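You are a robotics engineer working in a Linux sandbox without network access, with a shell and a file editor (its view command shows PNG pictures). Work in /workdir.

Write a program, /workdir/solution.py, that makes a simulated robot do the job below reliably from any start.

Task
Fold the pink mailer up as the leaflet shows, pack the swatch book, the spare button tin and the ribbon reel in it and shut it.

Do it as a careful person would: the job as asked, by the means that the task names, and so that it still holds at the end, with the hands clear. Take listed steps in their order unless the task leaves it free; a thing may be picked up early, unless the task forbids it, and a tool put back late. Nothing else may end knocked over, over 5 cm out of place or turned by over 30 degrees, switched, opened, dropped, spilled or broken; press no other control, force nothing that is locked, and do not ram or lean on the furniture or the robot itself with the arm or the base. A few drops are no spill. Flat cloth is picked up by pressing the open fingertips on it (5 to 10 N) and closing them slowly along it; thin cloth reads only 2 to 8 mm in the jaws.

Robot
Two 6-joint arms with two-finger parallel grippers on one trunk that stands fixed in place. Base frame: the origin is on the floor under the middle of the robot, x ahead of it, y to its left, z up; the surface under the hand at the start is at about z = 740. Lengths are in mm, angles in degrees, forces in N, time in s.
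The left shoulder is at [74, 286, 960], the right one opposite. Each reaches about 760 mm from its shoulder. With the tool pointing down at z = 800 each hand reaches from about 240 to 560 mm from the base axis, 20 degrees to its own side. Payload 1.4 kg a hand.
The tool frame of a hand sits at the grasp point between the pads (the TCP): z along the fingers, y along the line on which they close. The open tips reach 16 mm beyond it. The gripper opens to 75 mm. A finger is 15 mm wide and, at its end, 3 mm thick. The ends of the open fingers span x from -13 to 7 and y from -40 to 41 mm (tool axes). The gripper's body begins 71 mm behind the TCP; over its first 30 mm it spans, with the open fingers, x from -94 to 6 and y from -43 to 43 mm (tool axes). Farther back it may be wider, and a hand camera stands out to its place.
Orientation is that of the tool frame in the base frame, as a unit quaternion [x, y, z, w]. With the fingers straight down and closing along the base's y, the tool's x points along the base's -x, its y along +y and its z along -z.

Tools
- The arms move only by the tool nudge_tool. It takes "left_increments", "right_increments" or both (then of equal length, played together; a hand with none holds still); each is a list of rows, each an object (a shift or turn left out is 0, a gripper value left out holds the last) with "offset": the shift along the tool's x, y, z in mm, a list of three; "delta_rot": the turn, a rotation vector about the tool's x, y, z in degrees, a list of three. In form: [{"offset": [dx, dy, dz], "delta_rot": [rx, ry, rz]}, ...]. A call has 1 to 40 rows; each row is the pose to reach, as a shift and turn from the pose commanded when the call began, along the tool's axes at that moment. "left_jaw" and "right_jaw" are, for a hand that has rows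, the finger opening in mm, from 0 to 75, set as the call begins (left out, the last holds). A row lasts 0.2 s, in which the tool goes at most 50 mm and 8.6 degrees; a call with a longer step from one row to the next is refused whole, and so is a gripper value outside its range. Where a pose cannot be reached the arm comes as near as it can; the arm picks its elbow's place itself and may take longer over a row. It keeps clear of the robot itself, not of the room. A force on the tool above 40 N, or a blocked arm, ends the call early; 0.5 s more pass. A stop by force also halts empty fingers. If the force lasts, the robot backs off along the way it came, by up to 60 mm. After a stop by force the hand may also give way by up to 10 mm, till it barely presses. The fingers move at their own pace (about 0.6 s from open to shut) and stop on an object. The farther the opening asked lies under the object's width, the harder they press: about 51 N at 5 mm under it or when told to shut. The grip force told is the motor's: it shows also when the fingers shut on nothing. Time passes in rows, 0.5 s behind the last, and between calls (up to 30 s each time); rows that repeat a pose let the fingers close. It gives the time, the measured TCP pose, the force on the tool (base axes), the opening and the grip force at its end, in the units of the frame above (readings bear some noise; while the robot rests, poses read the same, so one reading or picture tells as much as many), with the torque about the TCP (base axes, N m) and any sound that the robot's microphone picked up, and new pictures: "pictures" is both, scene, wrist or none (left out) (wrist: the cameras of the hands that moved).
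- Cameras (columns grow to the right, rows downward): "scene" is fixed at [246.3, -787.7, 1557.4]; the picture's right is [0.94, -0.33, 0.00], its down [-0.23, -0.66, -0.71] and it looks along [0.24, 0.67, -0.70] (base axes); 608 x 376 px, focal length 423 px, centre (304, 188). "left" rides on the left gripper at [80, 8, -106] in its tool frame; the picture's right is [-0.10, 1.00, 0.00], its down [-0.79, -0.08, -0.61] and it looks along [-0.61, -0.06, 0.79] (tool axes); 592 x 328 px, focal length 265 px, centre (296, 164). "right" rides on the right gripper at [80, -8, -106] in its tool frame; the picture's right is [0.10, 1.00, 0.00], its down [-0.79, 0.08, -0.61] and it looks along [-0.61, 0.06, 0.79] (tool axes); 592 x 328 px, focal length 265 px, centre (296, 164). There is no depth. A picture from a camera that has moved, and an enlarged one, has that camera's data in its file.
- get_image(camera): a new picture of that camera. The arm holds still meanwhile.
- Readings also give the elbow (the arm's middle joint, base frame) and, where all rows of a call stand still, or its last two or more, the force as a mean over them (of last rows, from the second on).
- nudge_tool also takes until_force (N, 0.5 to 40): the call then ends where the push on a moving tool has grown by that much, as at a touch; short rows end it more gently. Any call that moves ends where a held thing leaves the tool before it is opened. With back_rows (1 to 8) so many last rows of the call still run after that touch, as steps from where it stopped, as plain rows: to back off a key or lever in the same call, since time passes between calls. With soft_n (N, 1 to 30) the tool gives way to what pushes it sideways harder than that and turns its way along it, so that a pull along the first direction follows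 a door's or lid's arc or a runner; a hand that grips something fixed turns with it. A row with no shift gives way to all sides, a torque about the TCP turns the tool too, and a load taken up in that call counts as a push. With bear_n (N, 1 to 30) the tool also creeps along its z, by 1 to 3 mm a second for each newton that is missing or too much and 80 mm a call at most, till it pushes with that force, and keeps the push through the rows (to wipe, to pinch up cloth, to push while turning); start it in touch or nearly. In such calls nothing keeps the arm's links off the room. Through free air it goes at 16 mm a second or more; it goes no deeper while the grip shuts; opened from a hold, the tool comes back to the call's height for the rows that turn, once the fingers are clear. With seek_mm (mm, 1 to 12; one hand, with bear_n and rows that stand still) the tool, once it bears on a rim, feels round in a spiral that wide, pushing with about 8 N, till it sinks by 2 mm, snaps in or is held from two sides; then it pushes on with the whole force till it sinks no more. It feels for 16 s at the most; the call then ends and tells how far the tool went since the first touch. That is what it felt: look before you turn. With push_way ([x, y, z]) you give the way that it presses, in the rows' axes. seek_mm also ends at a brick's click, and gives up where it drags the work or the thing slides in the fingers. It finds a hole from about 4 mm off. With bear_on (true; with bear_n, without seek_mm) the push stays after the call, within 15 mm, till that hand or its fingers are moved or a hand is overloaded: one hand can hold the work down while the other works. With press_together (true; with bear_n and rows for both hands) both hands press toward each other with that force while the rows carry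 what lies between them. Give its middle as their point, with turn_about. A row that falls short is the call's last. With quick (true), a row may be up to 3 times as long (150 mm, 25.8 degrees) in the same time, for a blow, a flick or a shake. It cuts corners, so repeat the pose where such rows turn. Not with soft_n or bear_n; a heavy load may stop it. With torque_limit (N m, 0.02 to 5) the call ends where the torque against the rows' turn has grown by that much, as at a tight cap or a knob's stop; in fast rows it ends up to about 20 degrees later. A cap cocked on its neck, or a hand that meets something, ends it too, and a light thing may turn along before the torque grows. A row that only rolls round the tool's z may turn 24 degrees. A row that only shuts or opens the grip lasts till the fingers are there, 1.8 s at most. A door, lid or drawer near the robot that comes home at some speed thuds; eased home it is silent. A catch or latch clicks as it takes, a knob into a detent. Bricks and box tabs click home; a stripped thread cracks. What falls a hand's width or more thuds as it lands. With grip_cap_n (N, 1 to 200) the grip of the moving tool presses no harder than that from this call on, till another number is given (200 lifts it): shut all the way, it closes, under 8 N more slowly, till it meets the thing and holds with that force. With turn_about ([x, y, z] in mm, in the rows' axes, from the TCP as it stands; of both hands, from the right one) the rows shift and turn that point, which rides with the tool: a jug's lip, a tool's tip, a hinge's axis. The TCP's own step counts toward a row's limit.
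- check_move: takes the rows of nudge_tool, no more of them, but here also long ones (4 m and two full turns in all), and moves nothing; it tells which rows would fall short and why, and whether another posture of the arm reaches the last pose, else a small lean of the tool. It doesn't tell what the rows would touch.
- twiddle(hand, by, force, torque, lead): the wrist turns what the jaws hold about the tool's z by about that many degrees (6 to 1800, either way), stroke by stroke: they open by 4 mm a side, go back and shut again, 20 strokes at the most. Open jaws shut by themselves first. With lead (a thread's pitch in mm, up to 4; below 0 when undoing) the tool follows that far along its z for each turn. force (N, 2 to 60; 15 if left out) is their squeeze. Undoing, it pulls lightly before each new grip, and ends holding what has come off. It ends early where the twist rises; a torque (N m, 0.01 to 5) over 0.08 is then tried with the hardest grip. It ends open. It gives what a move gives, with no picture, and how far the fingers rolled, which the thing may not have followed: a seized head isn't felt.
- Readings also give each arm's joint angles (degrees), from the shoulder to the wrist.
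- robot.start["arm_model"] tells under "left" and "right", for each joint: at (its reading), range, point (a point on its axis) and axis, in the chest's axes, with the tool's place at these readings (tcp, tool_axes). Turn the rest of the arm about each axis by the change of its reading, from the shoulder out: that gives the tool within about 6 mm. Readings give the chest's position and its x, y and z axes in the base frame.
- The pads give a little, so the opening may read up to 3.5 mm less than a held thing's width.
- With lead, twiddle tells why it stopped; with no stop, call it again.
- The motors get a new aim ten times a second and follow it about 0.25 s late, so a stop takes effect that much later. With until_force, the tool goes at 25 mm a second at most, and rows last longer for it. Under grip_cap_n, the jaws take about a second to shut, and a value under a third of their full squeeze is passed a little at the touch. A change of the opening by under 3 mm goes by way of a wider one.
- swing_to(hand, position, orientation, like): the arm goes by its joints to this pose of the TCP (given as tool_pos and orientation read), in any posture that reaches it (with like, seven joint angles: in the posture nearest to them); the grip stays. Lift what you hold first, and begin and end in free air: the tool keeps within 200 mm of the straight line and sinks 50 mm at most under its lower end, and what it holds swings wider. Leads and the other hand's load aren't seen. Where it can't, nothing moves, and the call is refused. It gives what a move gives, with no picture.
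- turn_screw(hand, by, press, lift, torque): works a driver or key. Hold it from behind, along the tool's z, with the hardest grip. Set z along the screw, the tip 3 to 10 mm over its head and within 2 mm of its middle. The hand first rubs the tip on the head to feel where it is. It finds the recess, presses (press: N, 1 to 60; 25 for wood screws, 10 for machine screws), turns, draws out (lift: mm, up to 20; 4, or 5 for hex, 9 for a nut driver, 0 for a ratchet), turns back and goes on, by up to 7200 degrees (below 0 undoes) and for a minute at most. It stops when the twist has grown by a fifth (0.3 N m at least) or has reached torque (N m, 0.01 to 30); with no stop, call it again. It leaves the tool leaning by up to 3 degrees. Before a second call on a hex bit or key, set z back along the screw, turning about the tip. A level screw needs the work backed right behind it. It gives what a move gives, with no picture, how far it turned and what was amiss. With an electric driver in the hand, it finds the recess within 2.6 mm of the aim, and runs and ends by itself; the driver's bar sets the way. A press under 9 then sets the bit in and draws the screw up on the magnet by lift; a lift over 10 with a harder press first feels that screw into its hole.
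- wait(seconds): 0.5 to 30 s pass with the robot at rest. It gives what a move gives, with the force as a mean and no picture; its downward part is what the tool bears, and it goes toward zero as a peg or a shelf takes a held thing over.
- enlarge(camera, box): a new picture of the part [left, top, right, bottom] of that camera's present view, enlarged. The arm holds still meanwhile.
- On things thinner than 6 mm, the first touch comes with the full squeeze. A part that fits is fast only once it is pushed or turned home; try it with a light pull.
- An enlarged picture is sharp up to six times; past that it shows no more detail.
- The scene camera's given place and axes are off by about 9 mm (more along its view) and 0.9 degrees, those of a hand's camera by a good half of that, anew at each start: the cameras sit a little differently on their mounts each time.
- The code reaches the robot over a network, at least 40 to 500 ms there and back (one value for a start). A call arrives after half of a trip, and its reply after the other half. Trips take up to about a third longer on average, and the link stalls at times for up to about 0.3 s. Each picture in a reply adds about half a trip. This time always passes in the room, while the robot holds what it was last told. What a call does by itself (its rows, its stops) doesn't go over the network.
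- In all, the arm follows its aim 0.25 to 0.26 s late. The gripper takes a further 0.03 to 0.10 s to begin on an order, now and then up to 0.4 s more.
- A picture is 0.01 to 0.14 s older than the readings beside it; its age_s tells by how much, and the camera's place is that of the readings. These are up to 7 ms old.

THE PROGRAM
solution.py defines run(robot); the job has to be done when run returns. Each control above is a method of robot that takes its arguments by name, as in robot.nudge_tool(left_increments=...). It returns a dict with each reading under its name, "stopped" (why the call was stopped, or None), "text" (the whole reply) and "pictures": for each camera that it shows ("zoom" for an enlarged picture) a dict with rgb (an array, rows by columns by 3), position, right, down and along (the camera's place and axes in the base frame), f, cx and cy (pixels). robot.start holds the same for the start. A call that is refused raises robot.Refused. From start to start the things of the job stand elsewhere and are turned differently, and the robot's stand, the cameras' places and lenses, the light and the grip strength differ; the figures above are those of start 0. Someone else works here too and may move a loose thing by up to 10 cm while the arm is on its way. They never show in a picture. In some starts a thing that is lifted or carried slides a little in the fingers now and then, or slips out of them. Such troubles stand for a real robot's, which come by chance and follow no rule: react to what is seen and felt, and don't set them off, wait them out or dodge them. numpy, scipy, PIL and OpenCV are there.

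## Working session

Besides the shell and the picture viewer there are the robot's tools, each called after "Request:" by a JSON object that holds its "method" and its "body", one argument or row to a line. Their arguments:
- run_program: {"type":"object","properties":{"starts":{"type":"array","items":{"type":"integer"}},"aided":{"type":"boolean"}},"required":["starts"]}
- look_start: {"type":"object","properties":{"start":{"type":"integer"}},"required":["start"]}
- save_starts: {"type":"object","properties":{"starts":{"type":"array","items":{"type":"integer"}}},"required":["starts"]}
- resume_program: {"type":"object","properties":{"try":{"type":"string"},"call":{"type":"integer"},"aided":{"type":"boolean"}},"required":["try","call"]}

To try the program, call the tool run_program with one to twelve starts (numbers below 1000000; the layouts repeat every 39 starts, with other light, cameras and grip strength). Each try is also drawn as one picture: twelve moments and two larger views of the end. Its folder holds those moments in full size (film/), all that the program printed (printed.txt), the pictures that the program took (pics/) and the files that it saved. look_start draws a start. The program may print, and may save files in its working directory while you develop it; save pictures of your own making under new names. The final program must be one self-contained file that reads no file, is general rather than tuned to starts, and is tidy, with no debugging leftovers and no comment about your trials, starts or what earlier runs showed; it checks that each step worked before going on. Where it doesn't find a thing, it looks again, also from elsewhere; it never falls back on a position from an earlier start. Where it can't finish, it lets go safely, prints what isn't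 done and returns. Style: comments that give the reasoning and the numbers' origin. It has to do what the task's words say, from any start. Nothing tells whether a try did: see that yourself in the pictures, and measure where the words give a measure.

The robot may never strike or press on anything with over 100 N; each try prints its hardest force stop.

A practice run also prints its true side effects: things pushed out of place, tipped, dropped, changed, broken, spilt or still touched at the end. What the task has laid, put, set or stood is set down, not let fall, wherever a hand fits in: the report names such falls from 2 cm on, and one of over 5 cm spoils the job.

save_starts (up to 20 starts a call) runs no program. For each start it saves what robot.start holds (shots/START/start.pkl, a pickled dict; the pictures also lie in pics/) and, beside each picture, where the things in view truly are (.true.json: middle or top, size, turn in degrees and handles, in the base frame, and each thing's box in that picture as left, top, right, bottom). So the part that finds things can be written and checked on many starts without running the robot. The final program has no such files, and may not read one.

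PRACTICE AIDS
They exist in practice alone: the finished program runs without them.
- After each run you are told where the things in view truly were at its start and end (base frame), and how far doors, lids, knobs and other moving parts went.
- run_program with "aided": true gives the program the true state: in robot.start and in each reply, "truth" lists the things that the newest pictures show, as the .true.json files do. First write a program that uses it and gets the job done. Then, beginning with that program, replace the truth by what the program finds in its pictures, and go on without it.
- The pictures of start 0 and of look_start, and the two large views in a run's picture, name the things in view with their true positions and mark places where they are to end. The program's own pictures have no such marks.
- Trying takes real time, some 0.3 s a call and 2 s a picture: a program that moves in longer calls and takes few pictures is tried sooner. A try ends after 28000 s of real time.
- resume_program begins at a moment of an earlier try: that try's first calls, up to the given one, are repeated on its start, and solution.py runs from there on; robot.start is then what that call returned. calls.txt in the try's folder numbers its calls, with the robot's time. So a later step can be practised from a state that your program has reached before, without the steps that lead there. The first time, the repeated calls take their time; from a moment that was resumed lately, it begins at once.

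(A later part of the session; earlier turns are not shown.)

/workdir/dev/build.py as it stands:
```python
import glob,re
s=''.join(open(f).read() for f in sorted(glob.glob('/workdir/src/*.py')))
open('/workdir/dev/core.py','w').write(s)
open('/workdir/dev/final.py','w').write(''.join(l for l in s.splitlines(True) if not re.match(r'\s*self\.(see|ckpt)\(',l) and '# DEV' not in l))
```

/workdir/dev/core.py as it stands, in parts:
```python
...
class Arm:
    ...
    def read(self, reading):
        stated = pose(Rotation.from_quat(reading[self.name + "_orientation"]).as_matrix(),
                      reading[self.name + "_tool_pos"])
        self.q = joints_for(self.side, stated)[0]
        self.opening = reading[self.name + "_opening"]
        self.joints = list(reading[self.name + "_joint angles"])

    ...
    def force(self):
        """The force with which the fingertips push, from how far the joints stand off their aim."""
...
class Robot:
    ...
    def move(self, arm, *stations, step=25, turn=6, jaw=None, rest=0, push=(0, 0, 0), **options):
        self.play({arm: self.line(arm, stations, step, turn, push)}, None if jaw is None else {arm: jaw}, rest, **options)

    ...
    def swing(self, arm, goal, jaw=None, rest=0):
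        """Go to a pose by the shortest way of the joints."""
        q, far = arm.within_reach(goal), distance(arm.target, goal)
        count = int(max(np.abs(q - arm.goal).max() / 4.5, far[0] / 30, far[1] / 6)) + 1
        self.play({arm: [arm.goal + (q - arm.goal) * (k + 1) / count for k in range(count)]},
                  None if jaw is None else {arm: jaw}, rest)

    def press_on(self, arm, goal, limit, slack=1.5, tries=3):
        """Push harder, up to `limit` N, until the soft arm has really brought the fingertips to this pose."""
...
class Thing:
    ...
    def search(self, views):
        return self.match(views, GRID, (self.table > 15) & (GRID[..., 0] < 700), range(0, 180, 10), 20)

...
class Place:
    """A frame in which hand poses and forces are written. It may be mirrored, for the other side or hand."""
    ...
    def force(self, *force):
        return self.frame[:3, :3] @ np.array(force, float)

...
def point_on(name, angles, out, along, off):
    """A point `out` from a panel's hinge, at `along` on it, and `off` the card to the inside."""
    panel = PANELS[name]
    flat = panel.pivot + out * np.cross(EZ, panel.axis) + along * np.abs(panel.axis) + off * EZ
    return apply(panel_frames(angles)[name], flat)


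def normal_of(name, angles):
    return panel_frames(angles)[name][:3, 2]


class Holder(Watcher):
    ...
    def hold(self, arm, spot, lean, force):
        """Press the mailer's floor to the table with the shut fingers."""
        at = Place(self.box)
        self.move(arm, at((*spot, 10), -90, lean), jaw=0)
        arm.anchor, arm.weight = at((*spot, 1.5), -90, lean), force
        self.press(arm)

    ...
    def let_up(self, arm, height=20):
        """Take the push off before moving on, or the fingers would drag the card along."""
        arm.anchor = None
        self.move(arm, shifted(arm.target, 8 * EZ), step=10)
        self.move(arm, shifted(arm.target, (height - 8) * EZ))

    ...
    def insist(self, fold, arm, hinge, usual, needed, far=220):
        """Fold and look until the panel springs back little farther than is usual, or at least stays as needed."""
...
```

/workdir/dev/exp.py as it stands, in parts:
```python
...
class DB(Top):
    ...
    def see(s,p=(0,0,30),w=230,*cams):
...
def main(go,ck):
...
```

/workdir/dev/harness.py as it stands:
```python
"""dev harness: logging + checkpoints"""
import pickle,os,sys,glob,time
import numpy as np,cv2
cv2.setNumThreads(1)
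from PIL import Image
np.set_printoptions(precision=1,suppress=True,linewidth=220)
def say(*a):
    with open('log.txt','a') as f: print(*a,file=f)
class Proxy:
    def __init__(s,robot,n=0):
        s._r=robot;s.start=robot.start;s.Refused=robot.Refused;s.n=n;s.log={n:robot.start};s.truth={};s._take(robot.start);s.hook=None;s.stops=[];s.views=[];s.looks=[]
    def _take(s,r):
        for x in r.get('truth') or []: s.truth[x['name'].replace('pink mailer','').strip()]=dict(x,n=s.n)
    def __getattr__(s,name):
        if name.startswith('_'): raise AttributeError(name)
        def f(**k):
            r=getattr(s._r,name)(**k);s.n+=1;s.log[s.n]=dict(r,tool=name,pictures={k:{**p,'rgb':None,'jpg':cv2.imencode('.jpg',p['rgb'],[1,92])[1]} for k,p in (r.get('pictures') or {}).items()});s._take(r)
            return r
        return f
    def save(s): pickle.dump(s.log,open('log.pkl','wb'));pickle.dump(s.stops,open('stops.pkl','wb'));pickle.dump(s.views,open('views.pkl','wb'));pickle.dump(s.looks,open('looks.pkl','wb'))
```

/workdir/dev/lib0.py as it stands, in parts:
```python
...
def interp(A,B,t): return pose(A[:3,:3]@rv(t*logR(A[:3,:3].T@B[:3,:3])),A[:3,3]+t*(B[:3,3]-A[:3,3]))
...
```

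```bash
cd /workdir; for d in runs/074_* runs/073_*; do echo $d; sed -n '/CKPT A/,/CKPT back/p' $d/log.txt | grep -B2 "SEE.*backE=-[2-9]" | cut -c1-150; done 2>/dev/null | head -90
```

```text
runs/074_start40
[183] l -1,-1,40 off 2,-10,5 F 2.2,-2.3,-15.1 o0 
[184] l -0,-1,39 off 3,-10,4 F 2.3,-0.5,-15.4 o0 
   SEE 185: box 399 97 741 -10.0 0 LbackE=-29 RbackE=-29 back=149 lid=1
runs/074_start44
runs/074_start47
[160] l -0,-1,40 off 1,-10,5 F 1.3,-0.1,-12.7 o0 
[161] l 0,-1,40 off 2,-10,5 F 1.5,1.5,-13.6 o0 
   SEE 162: box 417 125 741 -7.0 0 LbackE=-30 back=148 tuck=1 RbackE=-30
runs/074_start53
[182] l -1,-1,39 off 1,-10,4 F 1.6,-1.4,-12.0 o0 
[183] l -0,1,39 off 2,-8,4 F 1.9,-0.1,-12.9 o0 
   SEE 184: box 426 86 741 -11.0 0 RbackE=-31 LbackE=-31 back=148 tuck=1
runs/074_start56
[168] l -1,-1,40 off 0,-10,4 F 1.7,-0.1,-12.8 o0 
[169] l -1,2,38 off 1,-7,3 F 1.9,1.1,-13.4 o0 
   SEE 170: box 403 127 741 -12.0 0 RbackE=-33 LbackE=-33 back=148 lid=-2 tuck=0
runs/074_start58
[183] l -0,-2,41 off 2,-11,5 F 1.3,-0.2,-12.2 o0 
[184] l 1,-0,40 off 3,-10,5 F 1.6,1.1,-13.4 o0 
   SEE 185: box 418 108 741 -11.0 0 LbackE=-28 back=148 lid=0 tuck=1 RbackE=-28
runs/074_start66
[181] l -1,-2,40 off 1,-11,5 F 1.2,-0.4,-10.8 o0 
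[182] l 0,-0,40 off 2,-10,5 F 1.5,1.0,-11.7 o0 
   SEE 183: box 430 41 741 -8.0 0 LbackE=-28 front=1 back=147 RbackE=-28 tuck=1
runs/074_start67
[175] l 2,3,38 off 4,-6,3 F 0.1,-0.7,-8.3 o0 
[176] l 1,12,33 off 3,3,-2 F -0.4,-0.7,-7.5 o0 
   SEE 177: box 412 -12 741 -10.0 0 LbackE=-24 back=145 RbackE=-24 lid=2 tuck=1
runs/074_start69
runs/074_start73
[191] l -3,-3,39 off -1,-12,4 F 2.4,-0.3,-13.0 o0 
[192] l -2,-0,39 off 0,-10,4 F 2.8,1.3,-14.3 o0 
   SEE 193: box 416 125 741 -10.0 0 RbackE=-29 lid=-2 back=148 tuck=0 LbackE=-29
runs/074_start74
[187] l -1,2,39 off 0,-7,3 F 1.2,-2.5,-11.4 o0 
[188] l -1,2,37 off 1,-7,2 F 1.4,-1.3,-11.5 o0 
   SEE 189: box 414 100 741 -12.0 0 LbackE=-27 back=147 lid=-2 tuck=0 RbackE=-27
runs/074_start76
[183] l -2,-2,39 off 0,-11,4 F 1.8,0.1,-11.8 o0 
[184] l -1,-1,39 off 1,-10,4 F 2.1,1.8,-12.6 o0 
   SEE 185: box 408 90 741 -11.0 0 RbackE=-29 back=148 lid=0 LbackE=-29 tuck=1
runs/073_start23
[194] l 0,-1,40 off 2,-10,5 F 1.4,-0.6,-12.0 o0 
[195] l 0,0,39 off 3,-9,4 F 1.5,0.9,-12.9 o0 
   SEE 196: box 415 106 741 -10.0 0 LbackE=-28 back=147 RbackE=-28 lid=0 tuck=1
runs/073_start24
[196] l 0,-1,40 off 2,-10,5 F 0.8,-0.4,-11.3 o0 
[197] l 2,13,34 off 4,4,-1 F 0.3,-0.5,-9.6 o0 
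   SEE 198: box 406 106 741 -11.0 0 RbackE=-28 lid=2 tuck=1 back=146 LbackE=-28
runs/073_start27
[175] l -0,-3,40 off 1,-12,5 F 1.3,-0.4,-10.8 o0 
[176] l 0,-0,40 off 3,-10,5 F 1.5,1.0,-11.8 o0 
   SEE 177: box 421 37 741 -10.0 0 LbackE=-28 back=147 RbackE=-28 tuck=1
runs/073_start28
[174] l 1,-1,41 off 3,-11,6 F 0.6,-0.8,-10.2 o0 
[175] l 2,-0,40 off 4,-10,5 F 0.8,0.5,-10.9 o0 
   SEE 176: box 410 -23 741 -11.0 0 LbackE=-27 RbackE=-27 back=147 tuck=1
runs/073_start30
[174] l -0,1,38 off 1,-8,3 F 1.1,-0.7,-10.2 o0 
[175] l 1,9,35 off 2,-0,-0 F 0.8,-0.4,-9.6 o0 
   SEE 176: box 423 42 741 -9.0 0 LbackE=-27 back=146 lid=1 RbackE=-27
runs/073_start31
[168] l -1,-2,41 off 0,-11,5 F 1.6,0.3,-12.9 o0 
[169] l -1,-2,40 off 1,-11,5 F 1.9,2.1,-13.9 o0 
   SEE 170: box 401 99 741 -9.0 0 LbackE=-29 back=148 lid=-3 tuck=0 RbackE=-29
runs/073_start34
[199] l -2,3,38 off -0,-6,2 F 2.3,-0.6,-13.3 o0 
[200] l -1,7,35 off 1,-2,-1 F 2.4,-0.1,-12.2 o0 
   SEE 201: box 409 113 741 -12.0 0 RbackE=-28 back=147 lid=-4 tuck=-1 LbackE=-28
runs/073_start37
[183] l 1,-2,41 off 3,-11,5 F 1.2,-0.0,-11.2 o0 
[184] l 2,8,35 off 5,-2,0 F 0.6,0.6,-9.8 o0 
   SEE 185: box 404 70 741 -6.0 0 RbackE=-28 back=146 LbackE=-28 lid=2
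```

```bash
cd /workdir; sed -n '/CKPT swap1/,$p' runs/074_start74/log.txt | cut -c1-200
```

```text
CKPT swap1 276
[277] l -172,87,27 off -2,-1,3 F 0.7,0.1,-1.0 o0 
[278] l -131,94,21 off -6,4,1 F 2.0,0.1,-0.9 o0 
[279] l -88,22,24 off 3,-2,3 F 1.7,0.5,-0.5 o0 
[280] l -200,-1,68 off 0,-1,-2 F -1.3,-0.9,1.4 o0 
[281] l -136,46,29 off -1,-0,-1 F -0.5,-0.7,0.1 o0 
[282] l -54,71,30 off -5,7,2 F 1.4,1.3,-1.6 o0 
   SEE 283: box 385 3 741 -89.0 0 LbackE=172 back=45
[284] l -164,7,58 off 1,-3,-2 F -0.7,-0.8,1.0 o0 
[285] l -220,-61,229 off 1,-3,0 F -0.1,0.2,-0.5 o75 
   SEE 288: box 385 3 741 -89.0 0 LbackE=89 back=61
   LOOK left [379.3   0.3 -89.3] prior off [-3.   0.2] err [-1.6  0.4] -0.3 met 577 0.77 {'back ear L': (92, 89)}
[289] l -116,-92,42 off -1,1,-0 F -0.0,-0.1,-0.3 o0 
[290] l -56,-48,41 off -0,-8,-1 F -0.0,-1.0,0.5 o0 
   SEE 291: box 386 3 741 -90.0 0 LfrontE=172
[292] l -158,-31,90 off 2,-1,-0 F -0.4,-0.1,1.0 o0 
[293] l -219,-60,228 off 1,-2,-1 F -0.3,-0.2,0.7 o74 
   SEE 296: box 386 3 741 -90.0 0 LfrontE=89
   LOOK left [380.4   0.1 -90. ] prior off [-1.9 -0.6] err [-2.  -0.5] 0.0 met 623 0.78 {'front ear L': (91, 89)}
[297] l -273,-32,10 off 2,-4,-2 F -0.5,0.1,0.8 o0 
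[298] r 51,-56,80 off 2,-0,-2 F 0.3,-0.4,1.0 o2 
[299] l -229,-30,6 off -3,-2,-2 F 1.3,-0.5,-0.6 o0 
[300] r 53,-56,50 off 4,-1,0 F -0.6,0.0,0.1 o2 
[301] r 55,-58,47 off 2,2,-0 F -0.2,-0.2,-10.8 o2 
[302] l -171,-22,106 off 0,-1,1 F 1.6,0.3,-0.6 o0 
   SEE 303: box 385 1 742 -90.0 0 Louter=45 Ltop=9 Linner=8 back=62
[304] l -266,-23,42 off 1,-1,-1 F -0.3,-0.3,0.7 o0 
[305] l -270,-35,130 off 0,-0,0 F -0.1,-0.3,-0.1 o0 
[306] l -221,-62,229 off -1,-2,0 F 0.1,0.1,-0.4 o75 
   SEE 309: box 385 1 741 -90.0 0
   LOOK left [378.6  -2.4 -89.9] prior off [-4.5  1.3] err [-0.7 -0.4] 0.3 met 467 0.81 {'outer L': (20, 18)}
[310] l -126,131,105 off -1,-3,-6 F -0.3,-0.2,0.0 o0 
[311] l -126,49,133 off -1,-0,-2 F 0.0,-0.4,0.0 o0 
[312] l -174,92,129 off 1,-1,-1 F -0.2,-0.6,0.6 o0 
[313] l -220,-58,229 off 0,-1,1 F -0.2,-0.2,0.7 o75 
   SEE 316: box 385 1 742 -90.0 0 back=81 lid=1
   LOOK left [378.6  -2.4 -89.9] prior off [-0.7 -0.4] err [-0.2  0.8] -0.2 met 641 0.81 {'back': (81, 81)}
CKPT drawnL 316
[317] l -223,-23,24 off -0,-1,0 F -0.3,-0.4,0.2 o0 
[318] l -161,-23,111 off 1,-2,-0 F 0.1,-0.3,0.7 o0 
[319] l -182,-20,90 off 4,-2,2 F 0.1,-0.0,-0.1 o68 
[320] l -118,-20,109 off 2,-1,2 F 0.7,-0.2,-0.8 o68 
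[321] l -86,-22,97 off 4,-2,1 F 0.5,0.0,-1.9 o68 
[322] l -79,-24,71 off 5,-2,-1 F -1.5,0.2,-2.0 o68 
   SEE 323: box 385 1 741 -90.0 0 Louter=90 Ltop=63 LfrontE=90 Linner=38 LbackE=90 Lwing=2
[324] l -80,-24,61 off -1,-2,-1 F -0.2,0.3,-2.6 o68 
[325] l -67,-25,54 off -2,-3,-2 F -0.1,0.1,-2.0 o68 
[326] l -67,-24,44 off 0,-2,1 F -0.0,0.1,-2.2 o56 
[327] l -73,-24,31 off -1,-2,-0 F 0.4,0.1,-2.2 o46 
[328] l -77,-24,23 off -1,-2,-1 F 0.0,-0.1,-1.5 o37 
[329] l -81,-24,19 off -0,-2,0 F 0.2,0.5,-1.7 o28 
[330] l -86,-24,18 off -0,-2,-1 F 0.0,-0.1,0.6 o18 
[331] l -91,-23,18 off -0,-1,-1 F -0.1,-0.3,0.9 o9 
   SEE 332: box 385 0 741 -90.0 0 Ltop=68 Linner=112 back=82 Lwing=1
[333] l -92,-24,17 off -1,-2,-2 F -2.8,-0.3,1.0 o9 
[334] l -95,-29,5 off -2,-6,-8 F -3.9,-1.0,-0.2 o14 
   SEE 335: box 385 1 742 -90.0 0
[336] l -91,-27,6 off 4,2,1 F -0.7,0.1,-0.2 o13 
[337] l -82,-25,13 off -1,-3,-3 F -0.9,-0.3,1.4 o28 
[338] l -88,-25,13 off -2,-3,-3 F 0.1,-0.5,1.9 o21 
[339] l -91,-25,13 off -0,-3,-3 F -0.3,-0.5,2.1 o9 
   SEE 340: box 385 1 741 -90.0 0 Ltop=64 Linner=115
[341] l -93,-27,12 off -3,-5,-4 F -4.5,-0.4,2.4 o10 
[342] l -96,-30,3 off -0,-4,-5 F -5.0,-0.4,-5.0 o13 
   SEE 343: box 385 1 741 -90.0 0 Ltop=65 Linner=114
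[344] l -91,-26,5 off 5,3,2 F -0.9,-0.1,-0.2 o13 
[345] l -83,-26,18 off -2,-4,-4 F -0.3,0.4,0.6 o28 
[346] l -87,-25,20 off -1,-3,-2 F 0.2,-0.1,0.8 o18 
[350] l -92,-25,19 off -1,-3,-3 F -0.1,-0.2,1.4 o9 
   SEE 351: box 385 1 742 -90.0 0 Ltop=64 Linner=116
[352] l -92,-25,20 off -2,-3,-2 F -2.8,0.0,1.1 o9 
[353] l -95,-30,8 off -2,-7,-7 F -3.5,-0.4,-1.4 o13 
   SEE 354: box 385 1 741 -90.0 0
[355] l -92,-29,9 off 4,1,1 F -0.7,0.2,-0.4 o13 
[356] l -82,-25,14 off -1,-3,-2 F -0.2,0.2,-0.1 o28 
[357] l -87,-23,14 off -1,-1,-2 F 0.2,-0.3,0.8 o18 
[358] l -91,-23,14 off -1,-1,-2 F -0.1,-0.4,1.6 o9 
   SEE 359: box 385 1 741 -90.0 0 Ltop=63 Linner=117 back=81
[360] l -94,-25,13 off -4,-3,-3 F -5.6,-0.3,1.7 o10 
[361] l -97,-29,3 off 3,2,-4 F -6.2,-0.8,-7.8 o13 
   SEE 362: box 384 2 741 -89.0 0 Ltop=65 Linner=115 back=82
[363] l -94,-26,5 off 3,3,2 F -0.4,0.1,-0.8 o12 
[364] l -94,-26,5 off 4,2,2 F -0.6,0.2,-0.9 o24 
[365] l -89,-23,103 off 1,-1,-2 F -0.5,0.0,0.9 o24 
[366] l -224,-23,22 off -1,-1,-1 F 0.3,0.1,-0.3 o0 
[367] l -159,-24,114 off 3,-2,3 F 0.1,0.5,0.2 o0 
[368] l -182,-20,92 off 4,-2,4 F 0.7,0.5,-0.9 o68 
[369] l -116,-22,109 off 4,-3,2 F -0.5,-0.3,0.4 o68 
[370] l -87,-26,93 off 3,-5,-3 F 0.1,0.1,0.3 o68 
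[371] l -94,-27,67 off -9,-5,-4 F 0.6,0.1,-1.5 o68 
   SEE 372: box 384 2 741 -89.0 0 Louter=44 Ltop=44 LfrontE=89 Linner=75 LbackE=83 back=80
[373] l -96,-27,62 off -17,-5,1 F 2.4,0.6,-5.2 o68 
[374] l -97,-28,59 off -32,-6,3 F 4.6,0.5,-7.3 o69 
[375] l -110,-28,49 off -43,-6,6 F 6.6,0.6,-10.0 o56 
[376] l -113,-28,48 off -41,-6,17 F 6.6,2.7,-17.4 o47 
[377] l -111,-28,46 off -34,-6,22 F 6.0,4.0,-21.0 o40 
[378] l -112,-27,45 off -31,-5,26 F 5.9,5.1,-23.7 o39 
[379] l -112,-27,46 off -26,-5,27 F 5.5,5.4,-24.2 o39 
[380] l -113,-27,46 off -22,-5,27 F 5.2,5.6,-24.4 o39 
   SEE 381: box 385 2 741 -89.0 0 Louter=29 Ltop=160 LfrontE=81 Linner=-43 front=89 LbackE=90 back=82
[382] l -113,-27,46 off -23,-5,27 F 2.2,5.3,-23.8 o39 
[383] l -115,-29,42 off -22,-6,29 F 1.5,6.0,-30.7 o39 
   SEE 384: box 385 2 741 -89.0 0 Louter=28 LfrontE=80 front=88 LbackE=89 back=81
[385] l -116,-26,47 off -1,3,6 F 0.3,0.5,-4.1 o38 
[386] l -113,-27,46 off -32,-5,30 F 5.6,5.6,-25.1 o38 
[387] l -113,-27,46 off -27,-5,30 F 5.6,5.9,-25.1 o38 
[388] l -113,-27,46 off -23,-5,30 F 5.3,6.1,-26.1 o38 
   SEE 389: box 385 2 741 -89.0 0 Louter=29 Ltop=158 LfrontE=79 Linner=-41
[390] l -114,-27,46 off -24,-5,30 F 0.9,6.1,-26.0 o38 
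[391] l -118,-31,40 off -22,-5,31 F -0.3,6.3,-35.0 o38 
   SEE 392: box 386 2 741 -89.0 0 Louter=28
[393] l -116,-26,48 off 1,5,7 F 0.2,0.8,-5.3 o38 
[394] l -112,-27,47 off -31,-5,25 F 5.6,4.6,-21.6 o37 
[395] l -113,-26,47 off -27,-4,25 F 5.4,4.7,-21.3 o37 
[396] l -113,-26,47 off -23,-4,25 F 5.1,4.9,-22.4 o38 
   SEE 397: box 386 2 741 -89.0 0 Louter=29 Ltop=156 LfrontE=78 Linner=-40 front=87
[398] l -114,-26,47 off -23,-4,25 F 2.2,4.9,-22.3 o38 
[399] l -116,-28,43 off -22,-5,28 F 1.5,5.6,-29.5 o38 
   SEE 400: box 387 2 741 -89.0 0 Louter=28
[401] l -115,-26,48 off 0,2,5 F 0.2,0.6,-4.5 o37 
[402] l -113,-26,47 off -32,-4,31 F 5.7,5.6,-25.0 o37 
[403] l -113,-26,47 off -27,-4,31 F 5.6,5.8,-24.8 o37 
[404] l -113,-26,47 off -23,-4,31 F 5.3,6.2,-26.3 o37 
   SEE 405: box 387 2 741 -89.0 0 Ltop=157 Linner=-41
[406] l -115,-26,47 off -25,-4,31 F -0.5,6.1,-26.3 o37 
[407] l -118,-30,41 off -18,-0,34 F -2.1,6.3,-38.0 o37 
   SEE 408: box 388 2 741 -89.0 0 Ltop=156 LfrontE=77 Linner=-40
[409] l -116,-25,49 off 2,6,8 F 0.2,0.8,-6.4 o36 
[410] l -116,-25,48 off 2,5,8 F 0.2,0.8,-6.1 o37 
[414] l -85,-23,102 off -1,-1,-3 F -0.1,-0.1,1.2 o36 
[415] l -218,-60,229 off 1,-0,1 F 0.0,0.1,0.1 o75 
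   SEE 418: box 389 4 741 -88.0 0 LfrontE=81 front=88 back=80
   LOOK left [383.2   1.1 -88.2] prior off [ 3.1 -3.8] err [6.9 0.6] 0.1 met 487 0.53 {'outer L': (18, 25)}
TROUBLE the tabs of the left wall did not lock
   SEE 419: box 389 4 741 -88.0 0 Louter=32 Linner=7
[422] l -225,-56,231 off -1,0,2 F 0.5,0.4,-1.3 o75 
[423] l -252,-66,290 off 1,-0,-2 F -0.4,-0.4,1.6 o75 
[424] l -253,-66,290 off 1,0,-2 F -0.3,-0.3,1.3 o75 
[425] r 42,-58,49 off -2,2,2 F -0.2,0.1,-0.9 o2 
[426] r 42,-57,49 off -2,3,2 F -0.4,0.2,-1.6 o17 
[427] r 80,-62,104 off -0,-0,-2 F 0.4,-0.3,0.7 o17 
[428] r 80,-62,148 off -0,-0,-0 F -0.1,-0.0,0.0 o17 
```

```bash
cd /workdir; cp -r src bak/src_0830; python3 dev/build.py; cat > solution.py <<'EOF'
import sys,time
sys.path.insert(0,'/workdir/dev')
from exp import *
def crease(self,left,limit,target,out):
        at, first = Place(self.box), min(self.angles["back"] - 5, 60)
        def nose(angle, out, lean, force=0):
            angles = {"back": angle}
            sideways = np.interp(out, [80, 220, 275], [-12, -30, -40])
            return (at(point_on("back", angles, out, 0, -4), -90, (sideways, lean)),
                    force * at.force(*normal_of("back", angles)))
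        self.move(left, nose(first, 275, 38), jaw=0)
        self.move(left, nose(first, 215, 42), nose(70, 205, 42), nose(85, 160, 42, 0.4), nose(95, 110, 38, 1),
                  nose(110, 70, 30, 2), nose(125, 58, 22, 3), nose(137, 54, 15, 3), step=12)
        last = nose(target, out, 12, 10)
        self.move(left, last, step=4)
        self.see((0, 0, 60), 300)
        self.press_on(left, last[0], limit)
        self.see((0, 0, 60), 300)
        self.move(left, nose(125, 62, 22), nose(100, 70, 35), nose(70, 85, 52), nose(45, 130, 52), step=12)
def go(self):
        left, right = self.left, self.right
        self.swing(right, Place(self.box)((0, -25, 70), -90, (0, -55)))
        self.hold(right, (0, -25), (0, -55), 15)
        self.insist(self.raise_back, left, "back", 57, 25, 300)
        self.let_up(right, 12)
        self.hold(right, (0, -50), (0, -55), 14)
        for limit,target in ((18,152),(23,154),(28,156)):
            say('LIMIT',limit)
            self.insist(lambda a:crease(self,a,limit,target,56), left, "back", 84, 68, 300)
        self.let_up(right)
run=main(go,(74,'A',74))
EOF
```

```text
(no output)
```

Request:
{"method": "resume_program", "body": {
  "try": "074_start74",
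  "call": 159,
  "aided": true
}}

```text
start 74: the program ran to its end; ended at 454 s after 64 calls; force stops 0; side effects: none; picture: runs/076_start74/film.png
truly, at the start (base frame, mm): pink mailer middle [366.0, 128.0, 741.0], turned -72.0 degrees; swatch book middle [508.0, 424.0, 748.0], turned 176.0 degrees; pink mailer inside top [369.0, 129.0, 743.0], turned -72.0 degrees; spare button tin middle [504.0, -158.0, 748.0], turned -114.0 degrees; ribbon reel middle [373.0, -211.0, 748.0], turned 100.0 degrees; pink mailer right front ear middle [315.0, -10.0, 741.0], turned to -0.0 degrees (shut 90.0, open 0.0); pink mailer left outer wall middle [325.0, 251.0, 741.0], turned to -0.0 degrees (shut 90.0, open 0.0); pink mailer left wall top middle [312.0, 289.0, 741.0], turned to 0.0 degrees (shut 90.0, open 0.0); pink mailer left front ear middle [242.0, 208.0, 741.0], turned to -0.0 degrees (shut 90.0, open 0.0); pink mailer right outer wall middle [406.0, 4.0, 741.0], turned to -0.0 degrees (shut 90.0, open 0.0); pink mailer right wall top middle [419.0, -33.0, 741.0], turned to 0.0 degrees (shut 90.0, open 0.0); pink mailer left inner wall middle [300.0, 326.0, 741.0], turned to 0.0 degrees (shut 90.0, open 0.0); pink mailer front wall middle [278.0, 99.0, 741.0], turned to -0.0 degrees (shut 90.0, open 0.0); pink mailer right inner wall middle [431.0, -71.0, 741.0], turned to 0.0 degrees (shut 90.0, open 0.0); pink mailer left back ear middle [416.0, 266.0, 741.0], turned to 0.0 degrees (shut 90.0, open 0.0); pink mailer back wall middle [454.0, 157.0, 741.0], turned to -0.0 degrees (shut 90.0, open 0.0)
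truly, at the end (base frame, mm): pink mailer middle [413.0, 100.0, 741.0], turned -12.0 degrees; swatch book middle [312.0, 524.0, 748.0], turned 135.0 degrees; pink mailer inside top [414.0, 104.0, 743.0], turned -12.0 degrees; spare button tin middle [325.0, -357.0, 748.0], turned -114.0 degrees; ribbon reel middle [323.0, -440.0, 748.0], turned 95.0 degrees; pink mailer front wall middle [394.0, 9.0, 742.0], turned to 0.0 degrees (shut 90.0, open 0.0); pink mailer left front ear middle [282.0, 35.0, 742.0], turned to 0.0 degrees (shut 90.0, open 0.0); pink mailer back wall middle [425.0, 154.0, 778.0], turned to 92.7 degrees (shut 90.0, open 0.0); pink mailer right front ear middle [507.0, -14.0, 742.0], turned to 0.0 degrees (shut 90.0, open 0.0); pink mailer left outer wall middle [286.0, 127.0, 742.0], turned to 0.0 degrees (shut 90.0, open 0.0); pink mailer right outer wall middle [540.0, 73.0, 742.0], turned to 0.0 degrees (shut 90.0, open 0.0); pink mailer lid middle [424.0, 148.0, 869.0], turned to 1.2 degrees (shut 90.0, open 0.0); pink mailer left back ear middle [318.0, 189.0, 777.0], turned to -29.1 degrees (shut 90.0, open 0.0); pink mailer right back ear middle [537.0, 142.0, 777.0], turned to -29.1 degrees (shut 90.0, open 0.0); pink mailer left wall top middle [247.0, 136.0, 742.0], turned to -0.0 degrees (shut 90.0, open 0.0); pink mailer right wall top middle [579.0, 65.0, 742.0], turned to -0.0 degrees (shut 90.0, open 0.0)
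truly, parts that move: pink mailer right front ear turns from 90 (shut) to 0 (open) degrees: -0 at the start, -0 to -0 on the way, 0 at the end; pink mailer left outer wall turns from 90 (shut) to 0 (open) degrees: -0 at the start, -0 to -0 on the way, 0 at the end; pink mailer left wall top turns from 90 (shut) to 0 (open) degrees: 0 at the start, 0 to 0 on the way, -0 at the end; pink mailer left front ear turns from 90 (shut) to 0 (open) degrees: -0 at the start, -0 to -0 on the way, 0 at the end; pink mailer right outer wall turns from 90 (shut) to 0 (open) degrees: -0 at the start, -0 to -0 on the way, 0 at the end; pink mailer right wall top turns from 90 (shut) to 0 (open) degrees: 0 at the start, 0 to 0 on the way, -0 at the end; pink mailer left inner wall turns from 90 (shut) to 0 (open) degrees: 0 at the start, 0 to 0 on the way, -0 at the end; pink mailer front wall turns from 90 (shut) to 0 (open) degrees: -0 at the start, -0 to 0.1 on the way, 0 at the end
reached start
```

```bash
cd /workdir; sed -n '/LIMIT/,$p' runs/076_start74/log.txt | cut -c1-200
```

```text
LIMIT 18
[183] l 1,235,211 off 1,2,-0 F -0.3,-0.1,-0.0 o0 
[184] l 1,13,46 off 1,-7,6 F 0.0,-0.9,-4.2 o0 
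[185] l 0,5,36 off 2,-4,7 F 0.4,-4.3,-11.8 o0 
   SEE 186: box 413 100 741 -12.0 0 LbackE=-25 back=146 lid=0 tuck=1 RbackE=-25
[187] l 0,3,35 off 3,-6,6 F 1.1,-4.0,-14.1 o0 
[188] l -0,2,33 off 4,-7,4 F 1.4,-3.1,-14.8 o0 
[189] l -0,2,31 off 5,-8,3 F 1.4,-1.8,-14.6 o0 
   SEE 190: box 413 100 741 -12.0 0 LbackE=-44 back=151 lid=-7 tuck=-2 RbackE=-44
[191] l -1,151,89 off -1,-0,0 F 0.1,-0.0,0.3 o0 
[192] l -151,274,227 off -0,-1,-2 F -0.6,0.4,1.4 o75 
   SEE 195: box 413 100 741 -12.0 0 LbackE=-20 back=85 lid=1 RbackE=-20
   LOOK left [407.1  97.2 -12.2] prior off [2.3 1.3] err [2.  0.5] -0.2 met 487 0.89 {'back': (87, 85)}
LIMIT 23
[196] l -1,200,236 off -1,2,-0 F 0.6,-0.6,-0.8 o0 
[197] l -1,12,41 off -1,-8,1 F -0.1,-0.2,-1.9 o0 
[198] l -2,4,32 off 0,-3,4 F 0.3,-3.8,-10.8 o0 
   SEE 199: box 413 100 741 -12.0 0 LbackE=-41 back=150 lid=-5 tuck=-1 RbackE=-41
[200] l -2,3,30 off 1,-5,2 F 0.7,-3.3,-11.6 o0 
[201] l -2,2,29 off 1,-6,2 F 1.1,-2.5,-12.2 o0 
[202] l -2,3,29 off 1,-5,2 F 1.4,-1.7,-12.4 o0 
   SEE 203: box 413 100 741 -12.0 0 LbackE=-51 back=153 lid=-8 tuck=-3 RbackE=-51
[204] l -1,150,89 off -1,-1,-0 F 0.1,0.1,0.3 o0 
[205] l -152,271,227 off -0,-3,-2 F -1.5,0.4,2.2 o75 
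   SEE 208: box 413 100 741 -12.0 0 LbackE=-25 back=90 lid=1 RbackE=-25
   LOOK left [407.3  97.2 -12.2] prior off [1.8 0.4] err [2.2 1.9] -0.1 met 459 0.83 {'back': (92, 90)}
LIMIT 28
[209] l -2,200,235 off -2,2,-1 F 0.9,-0.8,-1.0 o0 
[210] l -1,11,40 off -1,-8,0 F -0.1,-0.1,-1.9 o0 
[211] l -2,5,29 off -0,-2,4 F 0.2,-3.6,-11.0 o0 
   SEE 212: box 413 100 741 -12.0 0 LbackE=-47 back=152 lid=-6 tuck=-2 RbackE=-47
[213] l -2,3,28 off 0,-4,2 F 0.7,-3.3,-11.2 o0 
[214] l -2,2,26 off 0,-5,1 F 1.0,-2.7,-11.3 o0 
[215] l -2,3,26 off 0,-5,1 F 1.2,-1.9,-11.2 o0 
   SEE 216: box 413 100 741 -12.0 0 LbackE=-58 back=155 lid=-10 tuck=-3 RbackE=-58
[217] l -0,152,89 off -0,0,0 F 0.2,-0.4,-0.1 o0 
[218] l -153,273,226 off -1,-1,-2 F 0.3,-0.3,-0.2 o75 
   SEE 221: box 413 100 741 -12.0 0 LbackE=-29 back=93 lid=1 RbackE=-29
   LOOK left [407.3  97.2 -12.2] prior off [2.2 1.9] err [1.6 1.5] -0.2 met 446 0.79 {'back': (95, 93)}
[222] r -4,-52,6 off 1,1,-1 F -0.3,0.7,-1.7 o0 
[223] r -4,-53,18 off 0,0,-0 F 0.0,1.6,-1.4 o0 
```

```bash
cd /workdir; cat > dev/t17.py <<'EOF'
import glob,re,numpy as np
for d in sorted(glob.glob('/workdir/runs/07[34]_*')):
    txt=open(d+'/log.txt').read()
    for e in 'LR':
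        m=re.search(r'CKPT drawn'+e+r' (\d+)(.*?)LOOK',txt,re.S)
        if not m: continue
        rows=re.findall(r'\[\d+\] . (\S+) off (\S+) F \S+ o(\d+)',m.group(2))[6:13]
        print(d[14:],e,*[f"{o}:{np.linalg.norm(eval(f)):.0f}" for t,f,o in rows])
EOF
python3 dev/t17.py; cat dev/t2.py; cat dev/dry.py
```

```text
073_start23 L 68:1 68:4 56:2 46:2 36:3 28:3 19:2
073_start23 R 68:2 68:2 56:2 46:2 37:2 28:2 19:2
073_start24 L 68:2 68:2 56:1 46:2 35:3 28:3 18:1
073_start24 R 68:2 68:1 56:1 46:2 37:1 26:2 18:2
073_start31 L 68:1 68:4 56:2 46:1 36:2 28:2 20:2
073_start31 R 68:1 68:3 56:1 46:1 28:5 28:1 20:2
074_start40 L 68:2 68:3 56:1 46:1 36:1 27:4 18:2
074_start40 R 68:1 68:2 56:2 46:1 37:2 31:4 18:1
074_start47 L 68:3 68:4 56:2 46:1 37:3 28:2 19:2
074_start47 R 68:2 68:4 56:2 46:1 36:2 32:3 19:3
074_start53 L 68:2 68:3 56:2 44:3 37:2 27:3 20:3
074_start53 R 68:1 68:3 56:2 46:2 37:2 28:2 19:2
074_start56 L 68:2 68:4 56:1 46:2 37:4 26:3 18:2
074_start56 R 68:4 68:1 56:0 46:1 36:2 26:2 18:1
074_start58 L 68:2 68:5 56:2 46:2 36:3 28:1 20:1
074_start58 R 68:1 68:3 56:1 46:1 38:1 28:2 19:2
074_start66 L 68:1 68:3 56:1 44:4 37:3 28:4 18:3
074_start66 R 68:2 68:3 56:3 46:2 37:3 28:2 18:2
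074_start67 L 68:1 68:2 56:4 46:2 37:3 28:3 19:2
074_start67 R 68:3 68:2 56:1 46:1 36:2 28:2 19:2
074_start73 L 68:2 68:3 56:2 46:2 37:2 28:2 18:2
074_start73 R 68:2 68:2 56:1 46:1 37:1 22:1 18:2
074_start74 L 68:2 68:4 56:2 46:2 37:2 28:2 18:2
074_start76 L 68:1 68:5 56:3 46:2 34:3 28:3 19:3
074_start76 R 68:2 68:3 56:2 46:1 37:1 24:1 19:3
from dry import *
import sys,os
D=Dry(box_pose(*map(float,sys.argv[1:4])));D.left.wall=float(sys.argv[4]);D.right.wall=555
D.first=np.array(eval(os.environ['F']));y=D.first[1]+float(os.environ.get('D',86));D.detour=[(405, y - 20, -25), (384, y, -45), (372, y - 5, -65), (374, y - 86, -82), (378, 0, -90)];D.locked=set()
for a in D.arms.values():
    g=D.survey(a);D.picture=lambda a:None;list(g);del D.picture;D.watch(a)
D.fold_back();D.fold_front();D.bring_round()
if len(sys.argv)>5:
    D.fold_sides()
    D.table=np.full(GRID.shape[:2],99.);D.things=make_things(D.table)
    for t,p in zip(D.things,[(320,D.left.wall-78,135),(310,-440,0),(312,-360,0)]):
        t.place=lying(*p);t.arm=D.left if p[1]>0 else D.right
    def take(t,l):
        g,m=D.best_grasp(t,t.place,l);print(t.name,m);t.grasp=g;D.swing(t.arm,above(t.place@g,70));D.move(t.arm,shifted(t.place@g,24*EZ),jaw=t.width)
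    D.take=take;D.holds=lambda t:setattr(t.arm,'load',t) or True;D.card=True
    D.pack_all()
    for t in D.things[:2]:
        a=t.arm;D.move(a,D.side(a)((190,-40,120),0,(0,-16)))
        try: D.lies_inside(t)
        except StopIteration: pass
        D.move(a,D.side(a)((190,-40,135),0,(0,-16)));D.park(a)
    D.card=False
    D.fold_flaps();D.shut()
"""kinematic dry run: reach, stand, leaflet, table, hand-hand"""
from plan import *
import core,sys,os
OTH=float(os.environ.get('OTH',20))
Top=[c for c in vars(core).values() if isinstance(c,type) and issubclass(c,Robot)][-1]
class Dry(Top):
    def __init__(s,box,ang=None):
        s.arms={}
        for n,sd in SIDES.items():
            T=hand_pose([330,400*sd,930],-35*sd);s.arms[n]=Arm(n,{n+'_orientation':Rotation.from_matrix(T[:3,:3]).as_quat(),n+'_tool_pos':T[:3,3],n+'_opening':0,n+'_joint angles':[0]*7})
        s.left,s.right=s.arms['left'],s.arms['right'];s.box=box;s.sounds=[];s.angles=dict(ang or {});s.k=0;s.ims=[];s.state=None;s.rows=0;s.card=False
    def line(s,arm,stations,step=25,turn=6,push=(0,0,0)):
        out=[];last=arm.target
        for st in stations:
            g=st[0] if isinstance(st,tuple) else st;far,an=distance(last,g);n=max(1,int(max(far/25,an/8))+1)
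            for t in np.arange(1,n+1)/n: out.append((between(last,g,t),np.array(st[1] if isinstance(st,tuple) else push,float)))
            last=g
        s.bad=[(arm.room(T,F),apply(inverse(s.box),apply(T,[0,0,TIP])),arm.solve(T)[0]) for T,F in out]
        return [b[2] for b in s.bad]
    def swing(s,arm,goal,jaw=None,**o):
        if jaw is not None: arm.jaw=arm.opening=jaw
        q=arm.solve(goal)[0];n=int(abs(q-arm.goal).max()/5)+1;s.play({arm:[arm.goal+(q-arm.goal)*(k+1)/n for k in range(n)]},swing=True)
    def play(s,rows,jaws=None,rest=0,swing=False,**o):
        s.k+=1;fr=sys._getframe();
        while fr.f_code.co_name in('play','move','swing','grip','rise','park','hold','press_on','look_at','look'): fr=fr.f_back
        for a,j in (jaws or {}).items(): a.jaw=a.opening=j
        for a,path in rows.items():
            b=s.left if a is s.right else s.right;ot=cKDTree(np.concatenate(list(arm_cloud(b.side,b.q,b.jaw).values())));w={}
            for q in path:
                T=chain(a.side,q)[0];cl=arm_cloud(a.side,q,a.jaw);P=np.concatenate(list(cl.values()));tip=apply(inverse(s.box),apply(T,[0,0,TIP])).round()
                c={'room':(a.room(T) if swing else 99,8),'other':(ot.query(P[::3],distance_upper_bound=80)[0].min(),OTH),'leaflet':(room_gap(cl)[1],15),'wall':(a.wall-(P[:,1]*a.side).max(),25),'table':(min(v[:,2].min() for k,v in cl.items() if k[:3] not in('tip','fin'))-TABLE,10)}
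                if swing or s.card:
                    for k,v in clear(cl,s.box,s.angles,() if swing or getattr(s,'free',0) else ('',),15).items():
                        if not swing and k[1] not in getattr(s,'only',PANELS): continue
                        if swing or k[0][:3]!='fin' or v<1: c['/'.join(k)]=(v,12 if k[0][:3]!='fin' or swing else 1)
                for k,(v,lim) in c.items():
                    if v<lim and v<w.get(k,(99,))[0]: w[k]=(round(v),tip)
            if not swing and hasattr(s,'bad'):
                m=min(s.bad,key=lambda t:t[0])
                if m[0]<8: w['room']=(round(m[0]),m[1].round(),m[2].round())
                del s.bad
            if w: print(f'{fr.f_code.co_name}:{fr.f_lineno} {a.name[0]}',*[f'{k} {v[0]}@{v[1]}'+(f' q{v[2]}' if len(v)>2 else '') for k,v in sorted(w.items(),key=lambda t:t[1][0])[:4]])
            a.goal=a.aim=a.q=path[-1]
    def press_on(s,*a,**k): return True
    def see(s,*a): pass
    def look(s,arm,*h,far=220):
        NOM={'back':48 if s.angles.get('back',0)<40 else 83,'front':52 if s.angles.get('front',0)<50 else 88,'tuck':50,'lid':s.angles.get('lid',0)}
        for k in h: s.angles[k]=NOM.get(k,(25 if s.angles[k]<50 else 90) if k[:3]=='out' else s.angles[k] if k[:3] in('top','inn') else 91)
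        c=s.card;s.card=True;s.free=True
        try: s.look_at(arm,h,far)
        except StopIteration: pass
        s.card=c;s.free=False
    def picture(s,arm): raise StopIteration
    def pinch(s,arm): arm.jaw=arm.opening=2.5;return True
    clicks=property(lambda s:2,lambda s,v:None)
    def ckpt(s,*a): pass
    def snap(s,view=(200,35)): s.ims.append(draw([(a.side,a.q,a.jaw) for a in s.arms.values()],s.box,s.angles,view,size=(310,250),scale=.5,label=str(len(s.ims))))
```

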